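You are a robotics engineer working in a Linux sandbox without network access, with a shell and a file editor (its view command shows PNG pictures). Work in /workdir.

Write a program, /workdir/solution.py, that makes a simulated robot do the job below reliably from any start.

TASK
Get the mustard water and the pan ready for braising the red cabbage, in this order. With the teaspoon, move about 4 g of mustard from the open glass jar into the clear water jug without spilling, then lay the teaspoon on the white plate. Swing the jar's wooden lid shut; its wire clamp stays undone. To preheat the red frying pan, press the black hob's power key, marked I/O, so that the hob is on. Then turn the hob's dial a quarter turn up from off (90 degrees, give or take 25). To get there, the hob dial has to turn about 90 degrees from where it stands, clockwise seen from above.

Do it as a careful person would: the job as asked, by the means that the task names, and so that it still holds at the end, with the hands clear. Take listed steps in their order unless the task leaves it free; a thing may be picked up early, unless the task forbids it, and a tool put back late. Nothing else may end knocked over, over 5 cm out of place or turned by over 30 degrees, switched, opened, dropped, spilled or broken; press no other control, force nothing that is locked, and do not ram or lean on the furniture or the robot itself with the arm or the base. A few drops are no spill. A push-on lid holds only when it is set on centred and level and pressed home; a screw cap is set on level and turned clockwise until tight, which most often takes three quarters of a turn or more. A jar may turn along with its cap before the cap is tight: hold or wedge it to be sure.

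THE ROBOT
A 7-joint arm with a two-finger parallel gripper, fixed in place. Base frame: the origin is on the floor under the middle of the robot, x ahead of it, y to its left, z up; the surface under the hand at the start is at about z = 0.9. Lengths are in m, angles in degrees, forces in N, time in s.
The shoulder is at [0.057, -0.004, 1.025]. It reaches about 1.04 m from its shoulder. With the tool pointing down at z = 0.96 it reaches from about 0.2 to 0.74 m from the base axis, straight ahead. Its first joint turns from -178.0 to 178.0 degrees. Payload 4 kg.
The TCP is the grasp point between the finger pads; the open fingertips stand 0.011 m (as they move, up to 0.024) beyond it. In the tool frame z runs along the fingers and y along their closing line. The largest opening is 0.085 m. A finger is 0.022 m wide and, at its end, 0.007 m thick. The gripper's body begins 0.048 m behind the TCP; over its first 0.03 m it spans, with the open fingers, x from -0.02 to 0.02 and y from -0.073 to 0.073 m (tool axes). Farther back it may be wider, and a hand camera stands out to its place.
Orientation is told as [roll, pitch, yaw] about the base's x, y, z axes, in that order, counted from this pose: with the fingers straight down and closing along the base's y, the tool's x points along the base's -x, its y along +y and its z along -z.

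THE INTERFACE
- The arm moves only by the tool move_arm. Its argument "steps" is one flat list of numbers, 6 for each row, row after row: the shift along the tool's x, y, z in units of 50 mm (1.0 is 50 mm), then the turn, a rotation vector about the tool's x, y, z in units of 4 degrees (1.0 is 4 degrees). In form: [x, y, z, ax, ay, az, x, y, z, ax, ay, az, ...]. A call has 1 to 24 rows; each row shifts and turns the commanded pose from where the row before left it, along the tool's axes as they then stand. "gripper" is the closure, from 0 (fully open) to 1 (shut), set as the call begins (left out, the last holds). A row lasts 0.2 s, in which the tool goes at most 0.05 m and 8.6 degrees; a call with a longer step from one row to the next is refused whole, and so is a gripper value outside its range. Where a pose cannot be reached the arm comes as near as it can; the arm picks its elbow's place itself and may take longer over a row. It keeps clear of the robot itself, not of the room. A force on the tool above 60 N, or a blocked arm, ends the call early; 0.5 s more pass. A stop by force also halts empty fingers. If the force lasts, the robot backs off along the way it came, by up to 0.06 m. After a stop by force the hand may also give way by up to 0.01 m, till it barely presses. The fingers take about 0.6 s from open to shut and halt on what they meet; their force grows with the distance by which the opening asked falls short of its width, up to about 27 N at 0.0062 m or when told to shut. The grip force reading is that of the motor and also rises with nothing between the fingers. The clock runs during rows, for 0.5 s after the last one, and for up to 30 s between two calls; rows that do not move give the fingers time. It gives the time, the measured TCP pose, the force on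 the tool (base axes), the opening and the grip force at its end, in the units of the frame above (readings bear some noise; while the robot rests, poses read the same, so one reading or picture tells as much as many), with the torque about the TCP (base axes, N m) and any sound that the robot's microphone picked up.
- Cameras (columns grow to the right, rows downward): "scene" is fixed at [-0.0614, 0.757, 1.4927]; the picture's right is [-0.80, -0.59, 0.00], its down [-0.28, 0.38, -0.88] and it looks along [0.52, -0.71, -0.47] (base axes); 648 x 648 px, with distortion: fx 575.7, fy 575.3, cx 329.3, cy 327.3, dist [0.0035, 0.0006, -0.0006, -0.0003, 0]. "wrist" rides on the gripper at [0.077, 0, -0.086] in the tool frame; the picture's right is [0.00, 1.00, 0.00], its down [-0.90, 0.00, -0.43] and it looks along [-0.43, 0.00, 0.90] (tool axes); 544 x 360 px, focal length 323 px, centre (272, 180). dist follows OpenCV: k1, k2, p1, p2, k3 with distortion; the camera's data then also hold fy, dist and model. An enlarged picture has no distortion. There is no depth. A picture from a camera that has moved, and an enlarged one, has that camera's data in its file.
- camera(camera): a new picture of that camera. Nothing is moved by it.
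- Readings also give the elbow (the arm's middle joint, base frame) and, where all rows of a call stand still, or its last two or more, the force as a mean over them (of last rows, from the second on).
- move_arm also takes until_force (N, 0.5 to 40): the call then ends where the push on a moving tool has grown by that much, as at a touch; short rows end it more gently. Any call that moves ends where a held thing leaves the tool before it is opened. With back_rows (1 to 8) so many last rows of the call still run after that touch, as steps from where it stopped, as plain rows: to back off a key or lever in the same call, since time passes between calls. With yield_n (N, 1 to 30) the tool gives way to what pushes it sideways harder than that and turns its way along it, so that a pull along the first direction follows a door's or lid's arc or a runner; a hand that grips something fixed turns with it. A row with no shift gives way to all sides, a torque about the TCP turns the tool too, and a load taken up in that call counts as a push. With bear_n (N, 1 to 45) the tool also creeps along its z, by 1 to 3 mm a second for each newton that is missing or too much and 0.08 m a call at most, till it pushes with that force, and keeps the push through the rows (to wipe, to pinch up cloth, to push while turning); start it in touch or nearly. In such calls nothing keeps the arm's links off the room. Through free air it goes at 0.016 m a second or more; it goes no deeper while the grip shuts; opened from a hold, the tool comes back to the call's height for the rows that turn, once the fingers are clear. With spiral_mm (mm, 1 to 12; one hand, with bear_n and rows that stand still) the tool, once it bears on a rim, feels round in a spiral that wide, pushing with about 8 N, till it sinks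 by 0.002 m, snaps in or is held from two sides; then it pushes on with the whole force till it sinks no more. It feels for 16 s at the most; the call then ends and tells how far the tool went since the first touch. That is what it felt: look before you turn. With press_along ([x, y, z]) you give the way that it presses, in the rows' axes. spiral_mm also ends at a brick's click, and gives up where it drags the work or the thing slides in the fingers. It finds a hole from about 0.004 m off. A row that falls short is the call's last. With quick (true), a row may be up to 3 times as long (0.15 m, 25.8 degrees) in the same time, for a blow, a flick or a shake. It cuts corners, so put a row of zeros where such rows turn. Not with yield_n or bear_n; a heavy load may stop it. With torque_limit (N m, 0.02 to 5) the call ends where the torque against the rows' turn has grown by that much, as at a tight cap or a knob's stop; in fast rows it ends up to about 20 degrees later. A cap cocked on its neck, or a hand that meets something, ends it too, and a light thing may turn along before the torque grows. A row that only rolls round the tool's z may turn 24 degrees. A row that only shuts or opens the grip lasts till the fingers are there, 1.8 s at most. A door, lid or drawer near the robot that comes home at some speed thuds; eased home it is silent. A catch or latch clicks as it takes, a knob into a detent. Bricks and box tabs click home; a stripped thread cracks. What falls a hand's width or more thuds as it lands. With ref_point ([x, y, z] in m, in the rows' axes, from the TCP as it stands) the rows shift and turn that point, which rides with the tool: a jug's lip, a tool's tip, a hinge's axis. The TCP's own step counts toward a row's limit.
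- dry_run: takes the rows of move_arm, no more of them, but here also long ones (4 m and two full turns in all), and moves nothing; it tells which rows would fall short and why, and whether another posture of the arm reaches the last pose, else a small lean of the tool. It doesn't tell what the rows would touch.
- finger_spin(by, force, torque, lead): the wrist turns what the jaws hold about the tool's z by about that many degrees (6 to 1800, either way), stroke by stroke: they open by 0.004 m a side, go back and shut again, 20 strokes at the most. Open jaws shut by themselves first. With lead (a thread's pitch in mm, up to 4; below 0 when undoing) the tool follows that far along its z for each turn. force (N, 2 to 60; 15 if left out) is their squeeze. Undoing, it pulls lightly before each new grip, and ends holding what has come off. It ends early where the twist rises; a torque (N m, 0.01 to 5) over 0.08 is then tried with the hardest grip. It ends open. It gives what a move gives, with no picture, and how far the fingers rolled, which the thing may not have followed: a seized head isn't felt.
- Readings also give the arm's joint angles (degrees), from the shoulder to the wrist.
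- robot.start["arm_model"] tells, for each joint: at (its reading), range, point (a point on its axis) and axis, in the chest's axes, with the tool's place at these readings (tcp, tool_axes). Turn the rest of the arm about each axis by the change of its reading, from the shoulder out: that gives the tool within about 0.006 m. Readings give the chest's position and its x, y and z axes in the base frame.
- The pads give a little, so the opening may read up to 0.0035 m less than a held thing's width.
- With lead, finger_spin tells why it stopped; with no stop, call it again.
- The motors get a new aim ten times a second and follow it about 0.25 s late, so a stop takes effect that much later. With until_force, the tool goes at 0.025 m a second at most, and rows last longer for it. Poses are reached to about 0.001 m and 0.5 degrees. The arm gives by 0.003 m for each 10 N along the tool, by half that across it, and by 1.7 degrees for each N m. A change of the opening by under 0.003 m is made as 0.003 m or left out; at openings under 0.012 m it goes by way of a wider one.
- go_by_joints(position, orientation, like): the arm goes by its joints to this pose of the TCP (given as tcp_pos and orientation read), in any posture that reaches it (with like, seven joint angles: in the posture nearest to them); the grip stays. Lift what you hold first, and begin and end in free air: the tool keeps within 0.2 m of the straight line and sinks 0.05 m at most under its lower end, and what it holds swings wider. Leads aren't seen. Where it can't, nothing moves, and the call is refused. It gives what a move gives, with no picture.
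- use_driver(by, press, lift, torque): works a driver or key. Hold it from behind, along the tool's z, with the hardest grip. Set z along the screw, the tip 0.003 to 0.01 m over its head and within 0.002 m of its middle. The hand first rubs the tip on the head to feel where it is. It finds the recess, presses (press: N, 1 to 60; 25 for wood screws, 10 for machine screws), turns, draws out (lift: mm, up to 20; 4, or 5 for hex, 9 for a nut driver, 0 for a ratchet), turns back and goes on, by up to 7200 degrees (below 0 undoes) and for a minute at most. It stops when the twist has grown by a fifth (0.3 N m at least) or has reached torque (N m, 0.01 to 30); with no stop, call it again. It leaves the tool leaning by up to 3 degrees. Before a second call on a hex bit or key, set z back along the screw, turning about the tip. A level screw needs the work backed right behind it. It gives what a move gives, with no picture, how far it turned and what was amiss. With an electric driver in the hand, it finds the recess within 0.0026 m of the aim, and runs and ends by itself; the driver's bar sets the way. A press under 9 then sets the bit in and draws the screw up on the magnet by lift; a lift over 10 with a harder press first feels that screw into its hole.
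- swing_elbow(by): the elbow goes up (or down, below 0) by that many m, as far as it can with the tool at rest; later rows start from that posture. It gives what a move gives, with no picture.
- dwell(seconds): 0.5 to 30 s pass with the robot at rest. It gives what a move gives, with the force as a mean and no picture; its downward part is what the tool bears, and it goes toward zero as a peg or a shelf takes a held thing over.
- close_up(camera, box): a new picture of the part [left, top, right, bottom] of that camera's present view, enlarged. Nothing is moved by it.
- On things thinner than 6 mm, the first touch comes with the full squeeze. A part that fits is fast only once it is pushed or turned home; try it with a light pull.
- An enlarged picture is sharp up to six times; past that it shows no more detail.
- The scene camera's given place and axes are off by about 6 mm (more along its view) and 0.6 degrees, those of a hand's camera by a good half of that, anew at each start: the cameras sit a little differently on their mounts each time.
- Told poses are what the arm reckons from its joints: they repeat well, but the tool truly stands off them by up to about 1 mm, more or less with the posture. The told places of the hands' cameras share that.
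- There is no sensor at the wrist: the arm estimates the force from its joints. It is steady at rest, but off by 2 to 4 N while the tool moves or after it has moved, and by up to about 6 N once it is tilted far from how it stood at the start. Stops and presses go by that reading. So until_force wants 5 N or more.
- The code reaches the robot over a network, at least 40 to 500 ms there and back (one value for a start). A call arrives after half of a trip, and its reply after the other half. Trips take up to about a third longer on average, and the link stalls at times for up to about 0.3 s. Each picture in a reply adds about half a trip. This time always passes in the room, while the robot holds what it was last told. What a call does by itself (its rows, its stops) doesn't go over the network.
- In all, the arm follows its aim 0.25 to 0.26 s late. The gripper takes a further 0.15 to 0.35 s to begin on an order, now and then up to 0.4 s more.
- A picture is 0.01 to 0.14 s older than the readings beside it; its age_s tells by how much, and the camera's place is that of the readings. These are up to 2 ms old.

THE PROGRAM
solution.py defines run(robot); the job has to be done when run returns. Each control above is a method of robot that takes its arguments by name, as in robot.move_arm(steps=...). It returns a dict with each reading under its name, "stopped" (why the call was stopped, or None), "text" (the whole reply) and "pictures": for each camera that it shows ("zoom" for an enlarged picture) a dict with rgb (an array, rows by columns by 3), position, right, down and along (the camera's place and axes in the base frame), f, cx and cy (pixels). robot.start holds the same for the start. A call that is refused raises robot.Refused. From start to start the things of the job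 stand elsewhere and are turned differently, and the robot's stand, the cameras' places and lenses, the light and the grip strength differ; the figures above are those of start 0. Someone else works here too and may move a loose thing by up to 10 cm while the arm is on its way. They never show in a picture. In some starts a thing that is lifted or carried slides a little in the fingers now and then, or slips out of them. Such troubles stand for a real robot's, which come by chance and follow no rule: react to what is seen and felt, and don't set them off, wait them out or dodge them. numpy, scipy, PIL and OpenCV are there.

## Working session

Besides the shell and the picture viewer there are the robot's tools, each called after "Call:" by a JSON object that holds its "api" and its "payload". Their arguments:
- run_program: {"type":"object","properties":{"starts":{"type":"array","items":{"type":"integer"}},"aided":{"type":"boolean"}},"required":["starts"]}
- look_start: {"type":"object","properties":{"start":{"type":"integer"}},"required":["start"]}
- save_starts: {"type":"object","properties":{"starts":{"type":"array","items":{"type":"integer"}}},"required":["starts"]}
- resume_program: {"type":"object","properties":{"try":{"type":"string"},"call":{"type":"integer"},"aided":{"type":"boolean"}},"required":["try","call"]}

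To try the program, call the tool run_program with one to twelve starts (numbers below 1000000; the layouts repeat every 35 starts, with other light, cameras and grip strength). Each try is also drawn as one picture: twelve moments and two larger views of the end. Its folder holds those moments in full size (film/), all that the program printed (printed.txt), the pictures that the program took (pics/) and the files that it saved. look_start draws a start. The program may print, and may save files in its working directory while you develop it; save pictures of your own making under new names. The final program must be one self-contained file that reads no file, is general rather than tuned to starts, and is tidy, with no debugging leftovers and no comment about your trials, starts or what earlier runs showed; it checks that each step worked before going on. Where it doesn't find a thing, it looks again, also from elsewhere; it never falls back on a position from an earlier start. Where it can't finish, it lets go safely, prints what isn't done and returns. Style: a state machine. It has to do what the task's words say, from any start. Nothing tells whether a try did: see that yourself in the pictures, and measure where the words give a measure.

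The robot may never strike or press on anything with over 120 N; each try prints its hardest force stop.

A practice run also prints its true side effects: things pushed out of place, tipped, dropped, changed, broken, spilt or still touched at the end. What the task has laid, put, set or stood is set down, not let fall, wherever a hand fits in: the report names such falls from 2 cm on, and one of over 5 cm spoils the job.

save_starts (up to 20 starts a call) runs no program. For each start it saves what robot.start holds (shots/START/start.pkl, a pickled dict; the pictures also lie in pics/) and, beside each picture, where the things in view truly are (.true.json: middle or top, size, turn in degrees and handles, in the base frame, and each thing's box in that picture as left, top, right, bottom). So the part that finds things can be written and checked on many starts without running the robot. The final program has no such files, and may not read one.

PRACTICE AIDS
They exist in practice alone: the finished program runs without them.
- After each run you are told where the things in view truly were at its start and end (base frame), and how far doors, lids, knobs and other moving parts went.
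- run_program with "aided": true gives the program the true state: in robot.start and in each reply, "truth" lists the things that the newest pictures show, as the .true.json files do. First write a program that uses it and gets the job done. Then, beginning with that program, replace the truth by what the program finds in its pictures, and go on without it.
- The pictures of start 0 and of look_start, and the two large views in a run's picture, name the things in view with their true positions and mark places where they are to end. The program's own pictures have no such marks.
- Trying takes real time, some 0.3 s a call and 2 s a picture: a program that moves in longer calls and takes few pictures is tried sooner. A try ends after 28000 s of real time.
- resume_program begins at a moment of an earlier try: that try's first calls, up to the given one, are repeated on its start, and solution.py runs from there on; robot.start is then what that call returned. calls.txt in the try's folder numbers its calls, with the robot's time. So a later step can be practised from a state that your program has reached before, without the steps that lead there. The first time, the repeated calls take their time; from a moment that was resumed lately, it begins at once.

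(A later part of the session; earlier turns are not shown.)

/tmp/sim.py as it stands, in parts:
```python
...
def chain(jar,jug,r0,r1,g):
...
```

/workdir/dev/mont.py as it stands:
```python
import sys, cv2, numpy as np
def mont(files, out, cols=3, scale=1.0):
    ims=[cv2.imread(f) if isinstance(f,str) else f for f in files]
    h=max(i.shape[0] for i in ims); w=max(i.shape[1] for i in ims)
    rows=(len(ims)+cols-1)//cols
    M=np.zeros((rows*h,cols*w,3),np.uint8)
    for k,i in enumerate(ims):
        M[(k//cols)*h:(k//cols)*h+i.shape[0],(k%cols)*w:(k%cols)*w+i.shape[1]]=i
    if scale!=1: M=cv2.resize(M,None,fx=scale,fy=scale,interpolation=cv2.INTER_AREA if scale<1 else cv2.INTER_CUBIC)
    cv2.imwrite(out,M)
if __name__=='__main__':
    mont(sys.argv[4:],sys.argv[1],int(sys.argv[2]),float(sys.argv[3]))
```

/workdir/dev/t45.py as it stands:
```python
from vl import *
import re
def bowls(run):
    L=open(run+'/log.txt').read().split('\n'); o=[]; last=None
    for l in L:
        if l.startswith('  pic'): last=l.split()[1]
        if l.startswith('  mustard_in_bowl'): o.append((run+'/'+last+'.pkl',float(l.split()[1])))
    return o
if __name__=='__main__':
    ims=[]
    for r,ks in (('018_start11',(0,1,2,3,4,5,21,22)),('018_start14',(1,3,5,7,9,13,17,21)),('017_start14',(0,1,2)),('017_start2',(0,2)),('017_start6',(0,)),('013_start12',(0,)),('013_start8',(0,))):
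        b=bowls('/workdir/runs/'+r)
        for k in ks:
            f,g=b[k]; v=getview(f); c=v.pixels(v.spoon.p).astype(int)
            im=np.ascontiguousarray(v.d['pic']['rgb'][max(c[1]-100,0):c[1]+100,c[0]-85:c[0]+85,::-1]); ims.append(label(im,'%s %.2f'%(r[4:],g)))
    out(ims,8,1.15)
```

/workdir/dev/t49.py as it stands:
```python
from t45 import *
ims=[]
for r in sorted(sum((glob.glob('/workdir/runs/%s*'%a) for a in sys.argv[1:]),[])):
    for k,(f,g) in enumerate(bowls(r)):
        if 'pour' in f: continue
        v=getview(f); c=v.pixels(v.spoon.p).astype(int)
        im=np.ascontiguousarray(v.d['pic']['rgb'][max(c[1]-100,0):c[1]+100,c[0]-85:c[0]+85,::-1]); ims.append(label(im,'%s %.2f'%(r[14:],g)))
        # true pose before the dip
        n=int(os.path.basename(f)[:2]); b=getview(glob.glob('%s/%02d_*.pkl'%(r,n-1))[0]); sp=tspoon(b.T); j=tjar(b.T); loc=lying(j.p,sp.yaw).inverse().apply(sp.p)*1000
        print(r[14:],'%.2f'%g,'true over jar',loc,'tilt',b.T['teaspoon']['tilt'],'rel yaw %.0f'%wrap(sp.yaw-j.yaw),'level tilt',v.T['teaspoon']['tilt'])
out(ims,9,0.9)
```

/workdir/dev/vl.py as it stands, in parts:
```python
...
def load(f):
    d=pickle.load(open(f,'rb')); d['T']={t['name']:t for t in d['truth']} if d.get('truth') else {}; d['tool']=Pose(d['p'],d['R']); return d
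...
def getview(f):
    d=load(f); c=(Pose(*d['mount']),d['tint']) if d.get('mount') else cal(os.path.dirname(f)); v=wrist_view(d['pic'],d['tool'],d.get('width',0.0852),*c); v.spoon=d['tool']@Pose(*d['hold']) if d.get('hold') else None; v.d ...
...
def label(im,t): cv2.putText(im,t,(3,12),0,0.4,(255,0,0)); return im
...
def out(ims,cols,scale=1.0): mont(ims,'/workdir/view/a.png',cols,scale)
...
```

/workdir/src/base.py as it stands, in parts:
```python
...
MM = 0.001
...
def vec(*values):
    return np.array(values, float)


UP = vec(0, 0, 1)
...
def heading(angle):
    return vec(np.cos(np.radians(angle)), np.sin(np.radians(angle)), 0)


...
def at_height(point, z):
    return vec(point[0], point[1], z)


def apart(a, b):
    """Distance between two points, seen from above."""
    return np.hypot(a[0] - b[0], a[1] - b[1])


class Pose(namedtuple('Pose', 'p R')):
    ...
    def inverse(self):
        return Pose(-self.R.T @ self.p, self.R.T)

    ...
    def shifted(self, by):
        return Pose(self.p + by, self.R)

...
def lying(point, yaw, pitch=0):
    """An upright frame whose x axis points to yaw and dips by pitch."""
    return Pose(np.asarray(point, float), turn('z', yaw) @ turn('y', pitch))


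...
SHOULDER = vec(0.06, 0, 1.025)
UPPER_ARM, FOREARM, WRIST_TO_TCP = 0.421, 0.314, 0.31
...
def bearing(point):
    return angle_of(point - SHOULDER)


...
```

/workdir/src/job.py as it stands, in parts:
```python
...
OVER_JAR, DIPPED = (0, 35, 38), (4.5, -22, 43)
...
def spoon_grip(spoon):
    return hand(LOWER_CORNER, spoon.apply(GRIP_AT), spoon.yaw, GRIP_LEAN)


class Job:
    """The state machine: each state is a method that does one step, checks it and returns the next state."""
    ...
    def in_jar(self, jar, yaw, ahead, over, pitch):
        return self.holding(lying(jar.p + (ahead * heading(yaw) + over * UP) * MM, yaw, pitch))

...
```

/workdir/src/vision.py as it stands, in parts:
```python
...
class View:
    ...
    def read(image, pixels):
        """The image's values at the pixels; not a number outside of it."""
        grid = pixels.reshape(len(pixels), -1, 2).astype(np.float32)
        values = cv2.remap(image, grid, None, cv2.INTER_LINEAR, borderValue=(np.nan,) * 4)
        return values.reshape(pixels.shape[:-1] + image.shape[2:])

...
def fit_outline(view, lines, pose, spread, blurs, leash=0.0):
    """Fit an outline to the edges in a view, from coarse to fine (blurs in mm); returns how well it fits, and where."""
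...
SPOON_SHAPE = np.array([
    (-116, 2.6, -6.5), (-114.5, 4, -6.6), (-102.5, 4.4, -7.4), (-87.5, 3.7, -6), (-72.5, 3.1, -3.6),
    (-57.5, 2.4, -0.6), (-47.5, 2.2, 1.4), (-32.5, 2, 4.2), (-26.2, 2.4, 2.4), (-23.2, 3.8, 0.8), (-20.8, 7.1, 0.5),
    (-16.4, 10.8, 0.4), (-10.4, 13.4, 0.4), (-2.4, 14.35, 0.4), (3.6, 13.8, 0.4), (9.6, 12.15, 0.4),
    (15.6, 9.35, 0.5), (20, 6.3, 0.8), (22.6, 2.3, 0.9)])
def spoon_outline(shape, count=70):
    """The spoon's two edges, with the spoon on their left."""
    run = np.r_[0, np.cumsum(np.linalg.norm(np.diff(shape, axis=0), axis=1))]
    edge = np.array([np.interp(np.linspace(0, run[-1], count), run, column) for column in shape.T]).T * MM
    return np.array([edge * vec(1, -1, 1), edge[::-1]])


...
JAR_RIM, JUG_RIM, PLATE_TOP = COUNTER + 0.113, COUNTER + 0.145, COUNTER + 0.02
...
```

Call:
{"api": "run_program", "payload": {"starts": [7,9,10,13], "aided": true}}

```text
start 7: the program ran to its end; ended at 300 s after 179 calls; force stops 0; side effects: none; picture: runs/022_start7/film.png
truly, at the start (base frame, m): teaspoon middle [0.241, 0.399, 0.907], turned 85.0 degrees; clip-top mustard jar middle [0.65, 0.351, 0.957], turned -76.0 degrees; water jug middle [0.334, 0.111, 0.972], turned 121.0 degrees; side plate middle [0.362, -0.226, 0.91], turned 35.0 degrees; wooden jar lid middle [0.67, 0.272, 1.022], turned to 125.0 degrees (shut 0.0, open 125.0); hob power key middle [0.587, -0.145, 0.952], slid to -0.0 (shut 0.0, open 0.002); hob dial middle [0.587, -0.335, 0.965], turned to 0.0 degrees (shut 0.0, open 235.0); silicone turner middle [0.647, -0.015, 0.908], turned 180.0 degrees
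truly, at the end (base frame, m): teaspoon middle [0.361, -0.226, 0.913], turned 60.0 degrees; clip-top mustard jar middle [0.649, 0.351, 0.957], turned -75.0 degrees; water jug middle [0.334, 0.111, 0.972], turned 121.0 degrees; side plate middle [0.362, -0.226, 0.91], turned 35.0 degrees; wooden jar lid middle [0.65, 0.35, 1.021], turned to -0.0 degrees (shut 0.0, open 125.0); hob power key middle [0.587, -0.145, 0.952], slid to -0.0 (shut 0.0, open 0.002); hob dial middle [0.587, -0.335, 0.965], turned to 0.0 degrees (shut 0.0, open 235.0); glass hob middle [0.735, -0.25, 0.926], turned -90.0 degrees; red frying pan middle [0.746, -0.339, 0.995], turned -108.0 degrees; silicone turner middle [0.647, -0.015, 0.908], turned 180.0 degrees; red cabbage shred middle [0.913, -0.009, 0.954], turned -123.0 degrees; red cabbage shred middle [0.904, 0.01, 0.945], turned 176.0 degrees; red cabbage shred middle [0.917, -0.01, 0.947], turned 32.0 degrees; red cabbage shred middle [0.891, 0.038, 0.954], turned 126.0 degrees; red cabbage shred middle [0.928, -0.009, 0.953], turned 112.0 degrees; red cabbage shred middle [0.908, -0.003, 0.921], turned -35.0 degrees
truly, parts that move: wooden jar lid turns from 0 (shut) to 125 (open) degrees: 125 at the start, -0 to 125 on the way, -0 at the end; hob power key slides from 0 (shut) to 2 (open) mm: -0 at the start, -0 to -0 on the way, -0 at the end; hob dial turns from 0 (shut) to 235 (open) degrees: 0 at the start, 0 to 0 on the way, 0 at the end; wire clamp lever turns from 0 (shut) to 155 (open) degrees: 155 at the start, 152.8 to 155 on the way, 152.8 at the end; wire clamp loop turns from 0 (shut) to 235 (open) degrees: 235 at the start, 235 to 235 on the way, 235 at the end; wire clamp bow slides from 0 (shut) to 9 (open) mm: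 -0 at the start, -0 to -0 on the way, -0 at the end; utensil drawer slides from 0 (shut) to 340 (open) mm: 0 at the start, 0 to 0 on the way, 0 at the end
turn_spoon: the teaspoon is not where it was
reach_jar: the jar is not where it was
carry: the jug is not where it was
lay_spoon: the plate has been moved
press_key: the hob is not where it was
press_key: the hob is not where it was
press_key: the hob is not where it was
press_key: the hob is not where it was
press_key: the hob is not where it was
press_key: the hob is not where it was
Not done: the hob is not on; the dial is not turned up.

start 9: the program ran to its end; ended at 312 s after 175 calls; force stops 0; side effects: none; picture: runs/022_start9/film.png
truly, at the start (base frame, m): teaspoon middle [0.406, 0.401, 0.907], turned 96.0 degrees; clip-top mustard jar middle [0.65, 0.351, 0.957], turned -76.0 degrees; water jug middle [0.366, 0.105, 0.972], turned -94.0 degrees; side plate middle [0.371, -0.192, 0.91], turned 174.0 degrees; wooden jar lid middle [0.67, 0.272, 1.022], turned to 125.0 degrees (shut 0.0, open 125.0); hob power key middle [0.587, -0.145, 0.952], slid to -0.0 (shut 0.0, open 0.002); hob dial middle [0.587, -0.335, 0.965], turned to 0.0 degrees (shut 0.0, open 235.0); heap of mustard middle [0.595, 0.294, 0.927]; wire clamp lever middle [0.637, 0.401, 1.017], turned to 155.0 degrees (shut 0.0, open 155.0); little mustard dish middle [0.595, 0.293, 0.918], turned -92.0 degrees; wire clamp loop middle [0.634, 0.413, 1.006], turned to 235.0 degrees (shut 0.0, open 235.0); wire clamp bow middle [0.63, 0.427, 1.007], slid to -0.0 (shut 0.0, open 0.009); frankfurter sausage middle [0.65, 0.247, 0.927]; hot dog bun middle [0.656, 0.24, 0.931]; burlap cloth middle [0.664, 0.329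, 0.901], its own corners [[0.467, 0.436, 0.901], [0.617, 0.109, 0.901], [0.862, 0.222, 0.901], [0.715, 0.55, 0.901]], 100% lying open
truly, at the end (base frame, m): teaspoon middle [0.369, -0.191, 0.913], turned 70.0 degrees; clip-top mustard jar middle [0.65, 0.351, 0.957], turned -76.0 degrees; water jug middle [0.366, 0.105, 0.972], turned -94.0 degrees; side plate middle [0.371, -0.192, 0.91], turned 174.0 degrees; wooden jar lid middle [0.65, 0.35, 1.022], turned to -0.0 degrees (shut 0.0, open 125.0); hob power key middle [0.587, -0.145, 0.952], slid to -0.0 (shut 0.0, open 0.002); hob dial middle [0.587, -0.335, 0.965], turned to 0.0 degrees (shut 0.0, open 235.0); silicone turner middle [0.647, -0.015, 0.908], turned 180.0 degrees; glass hob middle [0.735, -0.25, 0.926], turned -90.0 degrees; red frying pan middle [0.746, -0.339, 0.995], turned -108.0 degrees; hot dog bun middle [0.656, 0.24, 0.931]; frankfurter sausage middle [0.65, 0.247, 0.927]; red cabbage shred middle [0.891, 0.038, 0.954], turned 126.0 degrees; heap of mustard middle [0.596, 0.295, 0.927]; red cabbage shred middle [0.904, 0.01, 0.945], turned 176.0 degrees; red cabbage shred middle [0.892, 0.054, 0.939], turned -121.0 degrees
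truly, parts that move: wooden jar lid turns from 0 (shut) to 125 (open) degrees: 125 at the start, -0 to 125 on the way, -0 at the end; hob power key slides from 0 (shut) to 2 (open) mm: -0 at the start, -0 to -0 on the way, -0 at the end; hob dial turns from 0 (shut) to 235 (open) degrees: 0 at the start, 0 to 0 on the way, 0 at the end; wire clamp lever turns from 0 (shut) to 155 (open) degrees: 155 at the start, 153.1 to 155 on the way, 153.1 at the end; wire clamp loop turns from 0 (shut) to 235 (open) degrees: 235 at the start, 235 to 235 on the way, 235 at the end; wire clamp bow slides from 0 (shut) to 9 (open) mm: -0 at the start, -0 to -0 on the way, -0 at the end; utensil drawer slides from 0 (shut) to 340 (open) mm: 0 at the start, 0 to 0 on the way, 0 at the end
reach_jar: the jar is not where it was
carry: the jug is not where it was
lay_spoon: the plate has been moved
press_key: the hob is not where it was
press_key: the hob is not where it was
press_key: the hob is not where it was
press_key: the hob is not where it was
press_key: the hob is not where it was
press_key: the hob is not where it was
Not done: the hob is not on; the dial is not turned up.

start 10: the program ran to its end; ended at 360 s after 188 calls; force stops 0; side effects: none; picture: runs/022_start10/film.png
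truly, at the start (base frame, m): teaspoon middle [0.343, 0.405, 0.907], turned 142.0 degrees; clip-top mustard jar middle [0.65, 0.351, 0.957], turned -76.0 degrees; water jug middle [0.327, 0.206, 0.972], turned -13.0 degrees; side plate middle [0.393, -0.252, 0.91], turned 13.0 degrees; wooden jar lid middle [0.67, 0.272, 1.022], turned to 125.0 degrees (shut 0.0, open 125.0); hob power key middle [0.587, -0.145, 0.952], slid to -0.0 (shut 0.0, open 0.002); hob dial middle [0.587, -0.335, 0.965], turned to 0.0 degrees (shut 0.0, open 235.0); heap of mustard middle [0.595, 0.294, 0.927]; little mustard dish middle [0.595, 0.293, 0.918], turned -92.0 degrees; silicone turner middle [0.647, -0.015, 0.908], turned 180.0 degrees; hot dog bun middle [0.656, 0.24, 0.931]; frankfurter sausage middle [0.65, 0.247, 0.927]; wire clamp lever middle [0.637, 0.401, 1.017], turned to 155.0 degrees (shut 0.0, open 155.0)
truly, at the end (base frame, m): teaspoon middle [0.371, 0.452, 0.908], turned 16.0 degrees; clip-top mustard jar middle [0.647, 0.35, 0.957], turned -76.0 degrees; water jug middle [0.327, 0.206, 0.972], turned -13.0 degrees; side plate middle [0.393, -0.252, 0.91], turned 13.0 degrees; wooden jar lid middle [0.668, 0.271, 1.022], turned to 125.0 degrees (shut 0.0, open 125.0); hob power key middle [0.587, -0.145, 0.952], slid to -0.0 (shut 0.0, open 0.002); hob dial middle [0.587, -0.335, 0.965], turned to 0.0 degrees (shut 0.0, open 235.0); wire clamp bow middle [0.628, 0.426, 1.0], slid to 0.0 (shut 0.0, open 0.009); wire clamp lever middle [0.634, 0.403, 1.015], turned to 143.2 degrees (shut 0.0, open 155.0); wire clamp loop middle [0.631, 0.412, 1.001], turned to 235.0 degrees (shut 0.0, open 235.0); heap of mustard middle [0.569, 0.281, 0.927]; little mustard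 dish middle [0.569, 0.281, 0.918], turned -54.0 degrees; utensil drawer middle [0.406, 0.25, 0.768], slid to 0.0 (shut 0.0, open 0.34); burlap cloth middle [0.664, 0.329, 0.901], its own corners [[0.467, 0.436, 0.901], [0.617, 0.109, 0.901], [0.862, 0.222, 0.901], [0.715, 0.55, 0.901]], 100% lying open; frankfurter sausage middle [0.65, 0.247, 0.927]; hot dog bun middle [0.656, 0.24, 0.931]
truly, parts that move: wooden jar lid turns from 0 (shut) to 125 (open) degrees: 125 at the start, 125 to 125 on the way, 125 at the end; hob power key slides from 0 (shut) to 2 (open) mm: -0 at the start, -0 to -0 on the way, -0 at the end; hob dial turns from 0 (shut) to 235 (open) degrees: 0 at the start, 0 to 0 on the way, 0 at the end; wire clamp lever turns from 0 (shut) to 155 (open) degrees: 155 at the start, 143.2 to 155 on the way, 143.2 at the end; wire clamp loop turns from 0 (shut) to 235 (open) degrees: 235 at the start, 235 to 235 on the way, 235 at the end; wire clamp bow slides from 0 (shut) to 9 (open) mm: -0 at the start, -0 to -0 on the way, 0 at the end; utensil drawer slides from 0 (shut) to 340 (open) mm: 0 at the start, 0 to 0 on the way, 0 at the end; linen drawer slides from 0 (shut) to 340 (open) mm: 0 at the start, 0 to 0 on the way, 0 at the end
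reach_jar: the arm did not get there: stopped in row 7: the held thing left the tool; the commanded pose is now the measured one
take_spoon: the arm did not get there: stopped in row 4: the held thing left the tool; the commanded pose is now the measured one
reach_jar: the jar is not where it was
lay_spoon: the plate has been moved
Not done: the mustard is not in the jug; the teaspoon is not on the plate; the jar is not shut; the hob is not on; the dial is not turned up.

start 13: the program ran to its end; ended at 148 s after 69 calls; force stops 0; side effects: none; picture: runs/022_start13/film.png
truly, at the start (base frame, m): teaspoon middle [0.442, 0.438, 0.907], turned 131.0 degrees; clip-top mustard jar middle [0.7, 0.451, 0.957], turned -76.0 degrees; water jug middle [0.344, 0.25, 0.972], turned -99.0 degrees; side plate middle [0.472, -0.204, 0.91], turned -84.0 degrees; wooden jar lid middle [0.72, 0.372, 1.022], turned to 125.0 degrees (shut 0.0, open 125.0); hob power key middle [0.637, -0.045, 0.952], slid to -0.0 (shut 0.0, open 0.002); hob dial middle [0.637, -0.235, 0.965], turned to 0.0 degrees (shut 0.0, open 235.0)
truly, at the end (base frame, m): teaspoon middle [0.444, 0.438, 0.907], turned 132.0 degrees; clip-top mustard jar middle [0.7, 0.451, 0.957], turned -76.0 degrees; water jug middle [0.344, 0.25, 0.972], turned -99.0 degrees; side plate middle [0.472, -0.204, 0.91], turned -84.0 degrees; wooden jar lid middle [0.72, 0.372, 1.022], turned to 125.0 degrees (shut 0.0, open 125.0); hob power key middle [0.637, -0.045, 0.952], slid to -0.0 (shut 0.0, open 0.002); hob dial middle [0.637, -0.235, 0.965], turned to 0.0 degrees (shut 0.0, open 235.0); wire clamp lever middle [0.687, 0.501, 1.017], turned to 155.0 degrees (shut 0.0,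 open 155.0); heap of mustard middle [0.645, 0.394, 0.927]; wire clamp loop middle [0.684, 0.513, 1.006], turned to 235.0 degrees (shut 0.0, open 235.0); wire clamp bow middle [0.68, 0.527, 1.007], slid to -0.0 (shut 0.0, open 0.009); little mustard dish middle [0.645, 0.393, 0.918], turned -92.0 degrees; frankfurter sausage middle [0.7, 0.347, 0.927]; hot dog bun middle [0.706, 0.34, 0.931]; burlap cloth middle [0.714, 0.429, 0.901], its own corners [[0.517, 0.536, 0.901], [0.667, 0.209, 0.901], [0.912, 0.322, 0.901], [0.765, 0.65, 0.901]], 100% lying open; utensil drawer middle [0.456, 0.35, 0.768], slid to 0.0 (shut 0.0, open 0.34)
truly, parts that move: wooden jar lid turns from 0 (shut) to 125 (open) degrees: 125 at the start, 125 to 125 on the way, 125 at the end; hob power key slides from 0 (shut) to 2 (open) mm: -0 at the start, -0 to -0 on the way, -0 at the end; hob dial turns from 0 (shut) to 235 (open) degrees: 0 at the start, 0 to 0 on the way, 0 at the end; wire clamp lever turns from 0 (shut) to 155 (open) degrees: 155 at the start, 155 to 155 on the way, 155 at the end; wire clamp loop turns from 0 (shut) to 235 (open) degrees: 235 at the start, 235 to 235 on the way, 235 at the end; wire clamp bow slides from 0 (shut) to 9 (open) mm: -0 at the start, -0 to -0 on the way, -0 at the end; utensil drawer slides from 0 (shut) to 340 (open) mm: 0 at the start, 0 to 0 on the way, 0 at the end; linen drawer slides from 0 (shut) to 340 (open) mm: 0 at the start, 0 to 0 on the way, 0 at the end
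reach_jar: the arm did not get there: it fell short
reach_jar: the arm did not get there: it fell short
reach_jar: the arm did not get there: it fell short
reach_jar: the arm did not get there: it fell short
reach_jar: the arm did not get there: it fell short
reach_jar: the arm did not get there: it fell short
lay_spoon: the plate has been moved
Not done: the mustard is not in the jug; the teaspoon is not on the plate; the jar is not shut; the hob is not on; the dial is not turned up.
```

```bash
cd /workdir && python dev/summ.py 022 | grep -v "TROUBLE press"; sed -n '/STATE reach_jar/,$p' runs/022_start13/log.txt | head -14 | cut -c1-330; echo; sed -n '/STATE scoop/,/STATE give_up/p' runs/022_start10/log.txt | grep -v "pic\|dwel" | cut -c1-150 | head -44; cd dev; python t49.py 022
```

```text
022_start7 LTU!UTR!RSC!CPY!YyJjhK!K!K!K!K!K!X! 4.1 0.0 corner -63..-62 joints 8
    s:spoon 0.48/3 s:jar 0.71/4 s:jug 0.44/2 s:plate 0.68/2 s:panel 0.78/1 f:jug 0.15/100 f:jar -0.02/109 open 0.63/2 f:spoon 0.19/24 f:held 0.50/1 f:shut 0.64/2 f:panel 0.01/99
      MOVED teaspoon fake 258
      TROUBLE turn_spoon Trouble('the teaspoon is not where it was')
      MOVED jar fake 106
      TROUBLE reach_jar Trouble('the jar is not where it was')
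      MOVED jug fake 105
      TROUBLE carry Trouble('the jug is not where it was')
      MOVED plate fake 19
      TROUBLE lay_spoon Trouble('the plate has been moved')
      REFUSED go_by_joints it found no way there; nothing moved
      REFUSED go_by_joints it found no way there; nothing moved
      MOVED jar fake 360
      MOVED hob fake 0
022_start9 LTUTR!RSC!CPY!YyJjhK!K!K!K!K!K!X! 3.9 0.0 corner -64..-61 joints 4
    s:spoon 0.46/4 s:jar 0.38/4 s:jug 0.47/2 s:plate 0.68/3 s:panel 0.78/1 f:jug 0.34/68 f:jar -0.01/103 open 0.59/1 f:spoon 0.39/1 f:held 0.51/2 f:shut 0.59/2 f:panel 0.04/105
      MOVED teaspoon fake 221
      MOVED jar fake 175
      TROUBLE reach_jar Trouble('the jar is not where it was')
      MOVED jug fake 224
      TROUBLE carry Trouble('the jug is not where it was')
      MOVED plate fake 263
      TROUBLE lay_spoon Trouble('the plate has been moved')
      REFUSED go_by_joints it found no way there; nothing moved
      REFUSED go_by_joints it found no way there; nothing moved
      MOVED jar fake 73
      MOVED hob fake 113
022_start10 LTUTR!TUT!TR!RSSSSSSXYB! 0.0 0.0 0.0 0.0 0.0 0.0 corner -69..-62 joints 8
    s:spoon 0.43/91 s:jar 0.73/2 s:jug 0.63/1 s:plate 0.89/3 s:panel 0.89/1 f:jug 0.92/2 f:jar -0.01/93 open 0.59/1 f:spoon 0.30/92 f:held 0.48/88
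      MOVED teaspoon fake 133
      MOVED jar fake 217
      TROUBLE reach_jar Trouble('the arm did not get there: stopped in row 7: the held thing left the tool; the commanded pose is now the measured
      TROUBLE take_spoon Trouble('the arm did not get there: stopped in row 4: the held thing left the tool; the commanded pose is now the measure
      TROUBLE reach_jar Trouble('the jar is not where it was')
      MOVED plate fake 224
      TROUBLE lay_spoon Trouble('the plate has been moved')
      REFUSED go_by_joints it found no way there; nothing moved
022_start13 LTR!R!R!R!R!R!XYB!  corner -64..-64 joints 11
    s:spoon 0.43/4 s:jar 0.78/3 s:jug 0.77/1 s:plate 0.74/2 s:panel 0.85/2 f:jug 0.90/1 f:jar 0.81/1 open 0.72/1 f:spoon 0.49/0 f:held 0.60/1
      MOVED teaspoon fake 287
      MOVED jar fake 33
      TROUBLE reach_jar Trouble('the arm did not get there: it fell short')
      TROUBLE reach_jar Trouble('the arm did not get there: it fell short')
      TROUBLE reach_jar Trouble('the arm did not get there: it fell short')
      TROUBLE reach_jar Trouble('the arm did not get there: it fell short')
      TROUBLE reach_jar Trouble('the arm did not get there: it fell short')
      TROUBLE reach_jar Trouble('the arm did not get there: it fell short')
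      MOVED plate fake 168
      TROUBLE lay_spoon Trouble('the plate has been moved')
STATE reach_jar t 69.2
    move t 73.5 [0.4625, 0.4167, 1.1695] q [8, 51, -40, 40, -29, 100, 89] w 0.0072 F [-2.0, -2.1, 1.2]  
    move t 75.1 [0.4624, 0.4168, 1.2411] q [6, 46, -43, 37, -31, 98, 93] w 0.0072 F [-0.7, 0.0, 1.8]  
    go_b t 80.9 [0.5796, 0.3621, 1.2409] q [31, 35, -2, 24, -4, 98, 10] w 0.0072 F [0.1, -0.2, -0.4]  
    move t 82.7 [0.6132, 0.3834, 1.222] q [31, 48, -1, 1, -4, 107, 9] w 0.0072 F [-0.6, 0.3, -0.4]  ['out of reach, approached as far as the arm can: row 2 (row 2: joint 4 at its end (1 is at the shoulder); short by 0.01 m and 0.0 degrees)']
TROUBLE reach_jar Trouble('the arm did not get there: it fell short')
STATE recover t 82.7
STATE reach_jar t 82.7
    move t 85.3 [0.5819, 0.3627, 1.2405] q [31, 35, -2, 23, -4, 98, 10] w 0.0072 F [0.0, -0.7, -1.2]  
    go_b t 86.3 [0.5798, 0.3619, 1.2411] q [31, 35, -2, 24, -4, 97, 10] w 0.0072 F [0.4, -1.4, 0.2]  
    move t 88.0 [0.6122, 0.3816, 1.2227] q [31, 47, -1, 2, -4, 107, 9] w 0.0072 F [0.3, -2.3, -0.4]  ['out of reach, approached as far as the arm can: row 2 (row 2: joint 4 at its end (1 is at the shoulder); short by 0.012 m and 0.0 degrees)']
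TROUBLE reach_jar Trouble('the arm did not get there: it fell short')
STATE recover t 88.0
STATE reach_jar t 88.0

STATE scoop t 207.9
    move t 210.8 [0.6077, 0.3144, 1.1095] q [27, 25, 2, 68, -8, 60, 17] w 0.008 F [-1.9, 0.4, -0.4]  
  fit_held_spoon 0.60 [0.6506 0.3512 1.0472] 40.3 err [54.  46.3  2.5] -179.7 hold [21.9 -0.  81.2] pitch 37.3 corner -65.8 (0.7s)
  fit_jar 0.60 [0.6502 0.351  1.013 ] -76.0 err [0.2 0. ] -0.5  (0.1s)
    move t 213.1 [0.6084, 0.3141, 1.1105] q [27, 25, 1, 67, -8, 61, 17] w 0.008 F [-2.8, 0.8, -0.2]  
    move t 216.2 [0.6151, 0.3211, 1.0586] q [29, 31, 2, 65, -6, 62, 16] w 0.008 F [-0.9, -0.6, -0.2]  
    move t 223.6 [0.588, 0.2975, 1.0609] q [-27, 35, -69, 119, -30, -22, 60] w 0.008 F [-4.3, 2.4, 1.8]  
  fit_held_spoon 0.57 [0.652  0.3533 1.0443] 40.7 err [72.6 63.2  3.2] 179.7 hold [21.9  0.1 83.9] pitch 0.4 corner -68.2 (0.7s)
  mustard_in_bowl 0.0
STATE scoop t 225.3
    move t 228.9 [0.6063, 0.3135, 1.1123] q [28, 25, 3, 68, -8, 60, 17] w 0.008 F [-2.2, 1.1, -0.3]  
  fit_held_spoon 0.54 [0.6493 0.3501 1.0497] 40.4 err [54.7 46.1  1.9] -179.6 hold [22.   0.  81.4] pitch 36.6 corner -66.1 (0.5s)
  fit_jar 0.58 [0.6498 0.3509 1.013 ] -76.0 err [-0.2 -0.1] -0.5  (0.1s)
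    move t 230.9 [0.6081, 0.3155, 1.1127] q [28, 26, 3, 64, -8, 64, 17] w 0.008 F [-2.4, 0.8, -0.9]  
    move t 234.0 [0.616, 0.3214, 1.0588] q [29, 31, 3, 64, -6, 63, 16] w 0.008 F [-0.2, 0.8, -0.7]  
    move t 241.3 [0.5873, 0.2974, 1.0622] q [-25, 31, -64, 118, -25, -19, 52] w 0.008 F [-2.2, 2.0, 2.8]  
  fit_held_spoon 0.56 [0.6524 0.3532 1.0437] 40.7 err [73.  63.2  1.6] 179.7 hold [21.7  0.2 84.8] pitch 0.9 corner -69.0 (0.6s)
  mustard_in_bowl 0.0
STATE scoop t 242.9
    move t 246.3 [0.6066, 0.3142, 1.1143] q [27, 25, 0, 66, -6, 62, 16] w 0.008 F [-2.0, 0.5, -0.6]  
  fit_held_spoon 0.51 [0.6492 0.3506 1.0503] 40.4 err [53.7 46.6  1.6] -179.6 hold [21.9  0.1 82.2] pitch 37.1 corner -66.8 (0.7s)
  fit_jar 0.59 [0.6499 0.3516 1.013 ] -76.0 err [-0.1  0.6] -1.0  (0.0s)
    move t 248.6 [0.6078, 0.3157, 1.1129] q [27, 26, 0, 65, -5, 63, 16] w 0.008 F [-2.0, 0.5, 0.6]  
    move t 251.6 [0.6161, 0.3227, 1.0602] q [28, 32, 0, 63, -4, 64, 15] w 0.008 F [-0.4, 0.2, -0.3]  
    move t 258.5 [0.5868, 0.2968, 1.062] q [-24, 30, -62, 118, -20, -18, 47] w 0.008 F [-3.7, 2.6, 1.7]  
  fit_held_spoon 0.48 [0.6499 0.3516 1.0446] 41.1 err [70.6 61.6  2.7] -179.9 hold [21.8  0.1 82.4] pitch 0.1 corner -66.9 (0.6s)
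  mustard_in_bowl 0.0
STATE scoop t 260.1
    move t 263.5 [0.6077, 0.3156, 1.114] q [27, 26, 0, 65, -5, 63, 16] w 0.008 F [-2.2, -1.3, 0.5]  
  fit_held_spoon 0.50 [0.6497 0.3515 1.0505] 40.3 err [52.7 46.1  2.5] -179.7 hold [22.1  0.1 81.2] pitch 37.5 corner -66.0 (0.5s)
  fit_jar 0.57 [0.6506 0.3521 1.013 ] -76.0 err [0.6 1.1] -1.0  (0.1s)
    move t 265.6 [0.6096, 0.317, 1.1116] q [27, 27, 0, 63, -5, 64, 16] w 0.008 F [-1.7, 0.0, -0.9]  
    move t 268.7 [0.6167, 0.3229, 1.0587] q [28, 32, 0, 63, -4, 64, 15] w 0.008 F [-1.0, -0.8, 0.1]  
    move t 275.4 [0.5882, 0.2983, 1.0622] q [-25, 31, -63, 118, -23, -18, 51] w 0.008 F [-3.6, 1.6, 1.1]  
  fit_held_spoon 0.49 [0.6529 0.3541 1.0437] 40.7 err [72.5 63.1  1.6] 179.7 hold [21.8  0.1 84.8] pitch 1.4 corner -68.9 (0.6s)
  mustard_in_bowl 0.0
STATE scoop t 277.1
    move t 280.4 [0.6069, 0.3151, 1.1141] q [25, 25, -3, 67, -3, 60, 15] w 0.008 F [-1.9, -0.3, 1.6]  
  fit_held_spoon 0.48 [0.6501 0.3516 1.0505] 40.2 err [54.6 46.6  1.8] -179.8 hold [21.8  0.1 82.3] pitch 36.7 corner -66.8 (0.6s)
  fit_jar 0.56 [0.6497 0.3513 1.013 ] -76.0 err [-0.3  0.3] -1.0  (0.1s)
    move t 282.6 [0.6082, 0.3144, 1.1127] q [24, 26, -3, 65, -4, 63, 16] w 0.008 F [-0.8, -0.3, -0.1]  
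    move t 285.6 [0.6149, 0.3234, 1.0597] q [26, 32, -2, 64, -1, 63, 14] w 0.0076 F [-0.8, -0.7, 0.3]  
    move t 292.2 [0.5866, 0.2963, 1.0628] q [-24, 29, -62, 118, -21, -18, 48] w 0.0076 F [-3.7, 2.7, 1.7]  
  fit_held_spoon 0.52 [0.6501 0.3499 1.0405] 40.4 err [74.3 63.3 -0.6] -179.6 hold [17.   0.1 84.3] pitch 3.3 corner -66.4 (0.6s)
022_start10 0.00 true over jar [70.53  0.91 31.71] tilt 142 rel yaw -64 level tilt 176
022_start10 0.00 true over jar [72.71  0.39 34.71] tilt 142 rel yaw -64 level tilt 176
022_start10 0.00 true over jar [71.94  1.03 35.71] tilt 142 rel yaw -65 level tilt 177
022_start10 0.00 true over jar [70.75  0.26 33.09] tilt 141 rel yaw -65 level tilt 176
022_start10 0.00 true over jar [71.3   0.26 35.71] tilt 142 rel yaw -65 level tilt 176
022_start10 0.00 true over jar [69.79  0.96 37.71] tilt 142 rel yaw -64 level tilt 176
022_start7 4.08 true over jar [-0.79 -0.78 35.8 ] tilt 38 rel yaw 126 level tilt 3
022_start9 3.90 true over jar [-0.16 -0.86 35.8 ] tilt 38 rel yaw 127 level tilt 3
```

View /workdir/view/a.png

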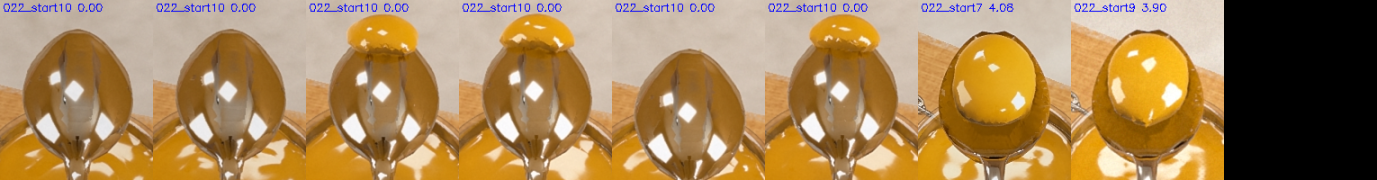

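```bash
cd /workdir && sed -n '/STATE take_spoon/,/STATE scoop/p' runs/022_start10/log.txt | grep -v "dwel" | cut -c1-130 | sed -n 26,78p; cd dev; cat > t50.py <<'EOF'
from vl import *
ims=[]
for f in sorted(glob.glob('/workdir/runs/022_start10/[0-9][0-9]_t*.pkl')):
    v=getview(f); t=v.T['teaspoon']; print(f[-20:],t['centre'],t['yaw'],t['tilt'],t.get('foot_top_z'),v.d['pic']['rgb'].shape, 'zoom' if v.focal>330 else '')
    if t['tilt']>90 and v.focal>330: ims.append(label(np.ascontiguousarray(v.d['pic']['rgb'][:,:,::-1]),f[-20:]))
out(ims[:4],2,0.9)
EOF
python t50.py
```

```text
    move t 83.4 [0.3893, 0.48, 1.1108] q [53, 41, -7, 34, 4, 103, 58] w 0.0848 F [0.5, -2.3, -0.6]  
STATE take_spoon t 83.4
    move t 86.5 [0.3703, 0.4577, 1.1286] q [56, 14, 0, 79, 0, 60, 0] w 0.0848 F [-1.1, 0.9, -0.1]  
  pic 14_take_spoon 
  spot_spoon 0.53 [0.3686 0.529  0.9096] 114.0 err [0.7 2.9] -1.0  (1.2s)
  pic 15_take_spoon 0.18
  fit_spoon 0.47 [0.3677 0.5277 0.9096] 115.1 err [-0.2  1.7] 0.1  (0.2s)
    move t 92.5 [0.4006, 0.4564, 0.9624] q [2, 48, -38, 92, -43, 50, 115] w 0.0848 F [1.5, 3.7, 3.9]  
  pic 16_take_spoon 0.18
  fit_spoon 0.47 [0.3677 0.5269 0.9096] 115.2 err [-0.2  0.9] 0.2  (0.2s)
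    move t 94.3 [0.401, 0.4564, 0.9297] q [2, 52, -38, 93, -43, 47, 119] w 0.0252 F [1.4, 4.9, 3.3]  
    move t 96.4 [0.4016, 0.4562, 0.9216] q [2, 53, -38, 93, -43, 46, 120] w 0.0252 F [2.5, 5.1, 3.0] stopped in row 7: the force o
    move t 97.5 [0.4014, 0.4563, 0.9238] q [2, 52, -38, 93, -43, 46, 120] w 0.0252 F [2.9, 5.7, 2.5]  
    move t 99.5 [0.4014, 0.4563, 0.9238] q [2, 52, -38, 93, -43, 46, 120] w 0.0072 F [2.9, 5.7, 2.3]  
    move t 101.0 [0.4015, 0.4563, 0.9637] q [2, 48, -38, 92, -43, 50, 115] w 0.0072 F [2.3, 4.1, 3.1]  
  pic 17_take_spoon 0.08
  fit_held_spoon 0.65 [0.3676 0.5278 0.9489] 115.3 err [-0.4  0.8 -0.7] 0.3 hold [26.9 -0.4 75.9] pitch 0.3 corner -63.9 (0.5s)
MOVED-FAKE jar by 217
MOVED jar fake 217
STATE reach_jar t 101.0
    move t 104.3 [0.4016, 0.4553, 1.1704] q [2, 33, -39, 74, -40, 70, 91] w 0.0 F [1.8, 4.5, 2.9] stopped in row 7: the held thing
TROUBLE reach_jar Trouble('the arm did not get there: stopped in row 7: the held thing left the tool; the commanded pose is now th
STATE recover t 104.3
    move t 106.3 [0.4017, 0.4552, 1.1702] q [2, 33, -39, 74, -40, 70, 91] w 0.0168 F [2.0, 4.6, 3.0]  
    move t 108.6 [0.4017, 0.4552, 1.1702] q [2, 33, -39, 74, -40, 70, 91] w 0.0848 F [1.8, 4.6, 3.1]  
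STATE take_spoon t 108.6
    move t 111.9 [0.3697, 0.4573, 1.1289] q [51, 14, -5, 79, 2, 60, -1] w 0.0848 F [-1.1, -0.6, 0.7]  
  pic 18_take_spoon 
  spot_spoon 0.60 [0.363  0.4714 0.9096] 120.0 err [-49.3  81.8] 179.0  (1.1s)
    move t 114.6 [0.367, 0.4043, 1.129] q [48, 8, -4, 87, 0, 58, 0] w 0.0848 F [-2.3, 0.6, 0.6]  
  pic 19_take_spoon 
  spot_spoon 0.57 [0.3642 0.4702 0.9096] 120.0 err [-48.1  80.7] 179.0  (1.2s)
  pic 20_take_spoon 0.18
  fit_spoon 0.30 [0.3616 0.4686 0.9096] 123.2 err [-50.7  79.1] -177.8  (0.2s)
STATE turn_spoon t 114.6
    move t 121.2 [0.3906, 0.4239, 0.9608] q [44, 35, -13, 73, 8, 72, 65] w 0.0848 F [-0.6, -0.9, -1.5]  
  pic 21_turn_spoon 0.18
  fit_spoon 0.45 [0.3629 0.4678 0.9096] 122.9 err [-49.4  78.2] -178.1  (0.2s)
    move t 123.4 [0.3917, 0.4235, 0.9333] q [44, 37, -12, 76, 8, 67, 64] w 0.0256 F [-0.5, -1.2, 0.0]  
    move t 125.6 [0.3914, 0.4236, 0.9238] q [44, 37, -12, 77, 8, 66, 64] w 0.0252 F [0.4, -1.3, 0.5] stopped in row 7: the force o
    move t 126.7 [0.3915, 0.4235, 0.9263] q [44, 37, -12, 76, 8, 66, 64] w 0.0256 F [0.1, -1.1, -1.2]  
    move t 128.7 [0.3916, 0.4237, 0.9258] q [44, 37, -12, 76, 8, 66, 64] w 0.0068 F [-0.1, -0.1, -1.0]  
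    move t 130.0 [0.3916, 0.4236, 0.9407] q [44, 36, -13, 75, 8, 69, 64] w 0.0068 F [0.6, -1.3, -0.8]  
    move t 131.2 [0.3898, 0.4548, 0.9399] q [47, 39, -12, 69, 8, 71, 62] w 0.0068 F [0.0, -0.4, -0.7]  
    move t 135.5 [0.3897, 0.4554, 0.942] q [61, 39, 14, 70, -9, 71, -37] w 0.0068 F [-0.1, -1.7, 0.0]  
    move t 136.5 [0.3899, 0.4541, 0.9371] q [61, 39, 14, 70, -9, 71, -38] w 0.0068 F [0.3, -0.5, -0.9]  
    move t 138.9 [0.3901, 0.4543, 0.9241] q [61, 39, 14, 72, -9, 69, -38] w 0.0068 F [0.0, -1.9, -0.5] stopped in row 9: the force
    move t 139.9 [0.39, 0.4543, 0.9252] q [61, 39, 14, 72, -9, 69, -38] w 0.0068 F [0.4, -2.3, -1.0]  
    move t 142.0 [0.39, 0.4543, 0.9253] q [61, 39, 14, 72, -9, 69, -38] w 0.026 F [0.7, -2.3, -0.7]  
    move t 143.4 [0.3899, 0.4549, 0.9551] q [61, 38, 14, 69, -9, 73, -38] w 0.026 F [0.7, -1.4, -2.0]  
    move t 145.3 [0.391, 0.4545, 1.1107] q [59, 37, 14, 41, -8, 101, -40] w 0.0852 F [-1.0, -1.0, 0.0]  
STATE take_spoon t 145.3
    move t 148.0 [0.3757, 0.429, 1.1281] q [57, 11, 5, 83, -2, 58, 1] w 0.0852 F [-0.3, 0.5, 0.2]  
10/10_take_spoon.pkl [0.343, 0.405, 0.907] 142.0 0 [0.9, 0.914] (360, 544, 3) 
10/11_take_spoon.pkl [0.343, 0.405, 0.907] 142.0 0 [0.9, 0.914] (360, 544, 3) 
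10/12_take_spoon.pkl [0.343, 0.405, 0.907] 142.0 0 [0.9, 0.914] (360, 544, 3) zoom
10/13_turn_spoon.pkl [0.343, 0.405, 0.907] 142.0 0 [0.9, 0.914] (360, 544, 3) 
10/14_take_spoon.pkl [0.388, 0.483, 0.907] 115.0 0 [0.9, 0.914] (360, 544, 3) 
10/15_take_spoon.pkl [0.388, 0.483, 0.907] 115.0 0 [0.9, 0.914] (360, 544, 3) zoom
10/16_take_spoon.pkl [0.388, 0.483, 0.907] 115.0 0 [0.9, 0.914] (360, 544, 3) zoom
10/17_take_spoon.pkl [0.388, 0.484, 0.947] 115.0 0 [0.94, 0.954] (360, 544, 3) zoom
10/18_take_spoon.pkl [0.388, 0.43, 0.908] 121.0 176 [0.897, 0.919] (360, 544, 3) 
10/19_take_spoon.pkl [0.388, 0.43, 0.908] 121.0 176 [0.897, 0.919] (360, 544, 3) 
10/20_take_spoon.pkl [0.388, 0.43, 0.908] 121.0 176 [0.897, 0.919] (360, 544, 3) zoom
10/21_turn_spoon.pkl [0.388, 0.43, 0.908] 121.0 176 [0.897, 0.919] (360, 544, 3) 
10/22_take_spoon.pkl [0.398, 0.455, 0.908] 9.0 176 [0.897, 0.919] (360, 544, 3) 
10/23_take_spoon.pkl [0.398, 0.455, 0.908] 9.0 176 [0.897, 0.919] (360, 544, 3) zoom
10/24_take_spoon.pkl [0.398, 0.455, 0.908] 9.0 176 [0.897, 0.919] (360, 544, 3) zoom
10/25_take_spoon.pkl [0.384, 0.456, 0.908] 15.0 176 [0.897, 0.919] (360, 544, 3) 
10/26_take_spoon.pkl [0.384, 0.456, 0.908] 15.0 176 [0.897, 0.919] (360, 544, 3) zoom
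10/27_take_spoon.pkl [0.384, 0.456, 0.908] 15.0 176 [0.897, 0.919] (360, 544, 3) zoom
10/28_take_spoon.pkl [0.384, 0.456, 0.948] 16.0 176 [0.936, 0.959] (360, 544, 3) zoom
```

View /workdir/view/a.png

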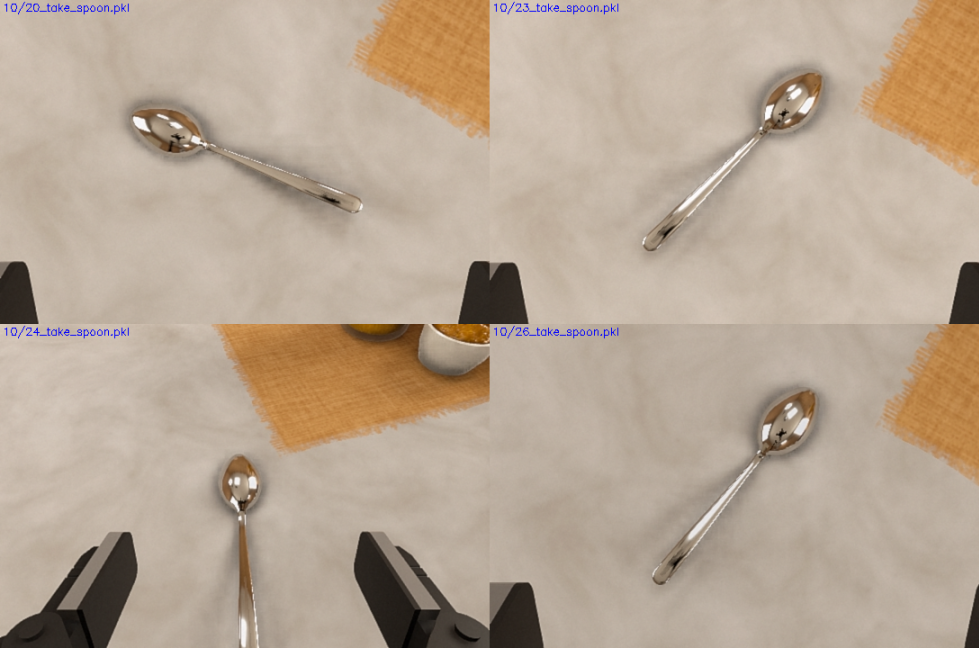

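```bash
cd /workdir/dev && cat > t51.py <<'EOF'
import pickle,glob,json,numpy as np
exec(open('/workdir/src/base.py').read()+open('/workdir/src/vision.py').read()+open('/workdir/src/job.py').read(), globals())
np.set_printoptions(precision=2, suppress=True, linewidth=200)
class Rb:
    Refused=ValueError
    start=pickle.load(open('/workdir/shots/13/start.pkl','rb'))
job=Job(Rb); arm=job.arm
print(arm.chain.low,arm.chain.high)
sp=lying(vec(0.4,0.4,0.9096),40); arm.hold=spoon_grip(sp).shifted(1*MM*UP).inverse()@sp
if __name__=='__main__':
  for P in (0.65,0.351),(0.7,0.351),(0.7,0.451),(0.7,0.5),(0.75,0.4),(0.75,0.451),(0.784,0.505):
    jar=lying(vec(*P,JAR_RIM),-76); o=[]
    for aside in 0,10,20,30:
        yaw=bearing(jar.p)+aside
        o.append([np.linalg.norm(q.p-WRIST_TO_TCP*q.R[:,2]-SHOULDER).round(3) for q in (job.in_jar(jar,yaw,*OVER_JAR).shifted(0.05*UP),job.in_jar(jar,yaw,*OVER_JAR),job.in_jar(jar,yaw,*DIPPED))])
    print(P,'%.3f'%apart(jar.p,SHOULDER),np.array(o).round(3).tolist())
EOF
python t51.py; python - <<'EOF'
import glob,json,re
o=set()
for d in sorted(glob.glob('/workdir/shots/*')):
    for f in glob.glob(d+'/pics/*.true.json'):
        T=json.load(open(f)); T=T if isinstance(T,list) else T.get('things',T.get('truth'))
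        for t in T:
            if t['name']=='clip-top mustard jar': o.add((int(d.split('/')[-1]),tuple(t['centre'][:2])))
print(sorted(o))
EOF
grep "fit_spoon" ../runs/022_start10/log.txt | cut -c1-60
```

```text
[-175. -126. -175.    2. -175. -117. -175.] [175. 126. 175. 145. 175. 117. 175.]
(0.65, 0.351) 0.687 [[0.666, 0.636, 0.642], [0.669, 0.639, 0.644], [0.677, 0.647, 0.65], [0.689, 0.66, 0.661]]
(0.7, 0.351) 0.730 [[0.7, 0.672, 0.68], [0.703, 0.674, 0.682], [0.711, 0.683, 0.688], [0.724, 0.696, 0.698]]
(0.7, 0.451) 0.783 [[0.744, 0.717, 0.727], [0.746, 0.719, 0.729], [0.754, 0.728, 0.735], [0.767, 0.741, 0.746]]
(0.7, 0.5) 0.812 [[0.768, 0.742, 0.753], [0.771, 0.745, 0.755], [0.779, 0.753, 0.761], [0.791, 0.766, 0.772]]
(0.75, 0.4) 0.798 [[0.756, 0.729, 0.74], [0.758, 0.732, 0.742], [0.766, 0.74, 0.748], [0.779, 0.753, 0.759]]
(0.75, 0.451) 0.824 [[0.778, 0.752, 0.764], [0.781, 0.755, 0.766], [0.789, 0.763, 0.772], [0.802, 0.777, 0.783]]
(0.784, 0.505) 0.883 [[0.828, 0.804, 0.817], [0.831, 0.807, 0.819], [0.839, 0.815, 0.826], [0.852, 0.828, 0.836]]
[(0, (0.65, 0.351)), (1, (0.65, 0.351)), (2, (0.65, 0.351)), (3, (0.65, 0.351)), (4, (0.65, 0.401)), (5, (0.7, 0.351)), (6, (0.65, 0.401)), (7, (0.65, 0.351)), (8, (0.65, 0.401)), (9, (0.65, 0.351)), (10, (0.65, 0.351)), (11, (0.7, 0.301)), (12, (0.65, 0.151)), (13, (0.7, 0.451)), (14, (0.65, 0.351)), (15, (0.65, 0.301)), (16, (0.65, 0.351)), (17, (0.65, 0.351)), (18, (0.65, 0.351)), (19, (0.65, 0.351))]
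  fit_spoon 0.47 [0.305  0.4356 0.9096] 141.2 err [-0.5  1.3
  fit_spoon 0.55 [0.3054 0.4347 0.9096] 142.0 err [-0.2  0.5
  fit_spoon 0.47 [0.3677 0.5277 0.9096] 115.1 err [-0.2  1.7
  fit_spoon 0.47 [0.3677 0.5269 0.9096] 115.2 err [-0.2  0.9
  fit_spoon 0.30 [0.3616 0.4686 0.9096] 123.2 err [-50.7  79
  fit_spoon 0.45 [0.3629 0.4678 0.9096] 122.9 err [-49.4  78
  fit_spoon 0.46 [0.4434 0.4601 0.9096] 6.4 err [92.  12.5] 
  fit_spoon 0.33 [0.4355 0.4615 0.9096] 8.3 err [84.1 13.9] 
  fit_spoon 0.45 [0.4293 0.4655 0.9096] 12.2 err [90.9 21.7]
  fit_spoon 0.30 [0.4214 0.4673 0.9096] 15.8 err [83.  23.6]
```

```bash
cd /workdir/dev && cat > t52.py <<'EOF'
from vl import *
from multiprocessing import Pool
OVER=SPOON_SHAPE*vec(1,1,-1)-np.outer(6.4+0.061*SPOON_SHAPE[:,0],UP)
def one(f):
    v=getview(f)
    if v.focal<330 or v.spoon is not None or 'teaspoon' not in v.d['fresh']: return
    t=v.T['teaspoon']; c=vec(*t['centre']); sp=lying(at_height(c+0.0475*heading(t['yaw']),0.9096)+vec(.002,-.001,0),t['yaw']+1)
    r=[fit_outline(v, spoon_outline(S), sp, (3, 3, 0, 0, 0, 2.5), (2, 0.8, 0.3)) for S in (SPOON_SHAPE,OVER)]
    s=(c-v.eye.p); s/=np.linalg.norm(s)
    return '%s tilt %3d side %.2f along %.2f up %.2f over %.2f'%(f[14:-4],t['tilt'],abs(s@sp.R[:,1]),s@sp.R[:,0],r[0][0],r[1][0]),r[0][0]-r[1][0],t['tilt'],abs(s@sp.R[:,1])
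fs=sorted(glob.glob('/workdir/runs/02[12]*/[0-9][0-9]_t*.pkl'))
R=[r for r in Pool(2).map(one,fs) if r]
for r in R:
    if r[2]>90 or r[3]>0.2 or r[1]<-0.03: print(r[0])
print(np.percentile([r[1] for r in R if r[2]<90],[0,10,50,90,100]))
EOF
python t52.py
```

```text
022_start10/20_take_spoon tilt 176 side 0.01 along -0.01 up 0.30 over 0.31
022_start10/23_take_spoon tilt 176 side 0.00 along 0.02 up 0.46 over 0.46
022_start10/24_take_spoon tilt 176 side 0.04 along 0.38 up 0.33 over 0.44
022_start10/26_take_spoon tilt 176 side 0.01 along -0.01 up 0.45 over 0.44
022_start10/27_take_spoon tilt 176 side 0.04 along 0.38 up 0.30 over 0.41
[-0.    0.02  0.03  0.06  0.09]
```

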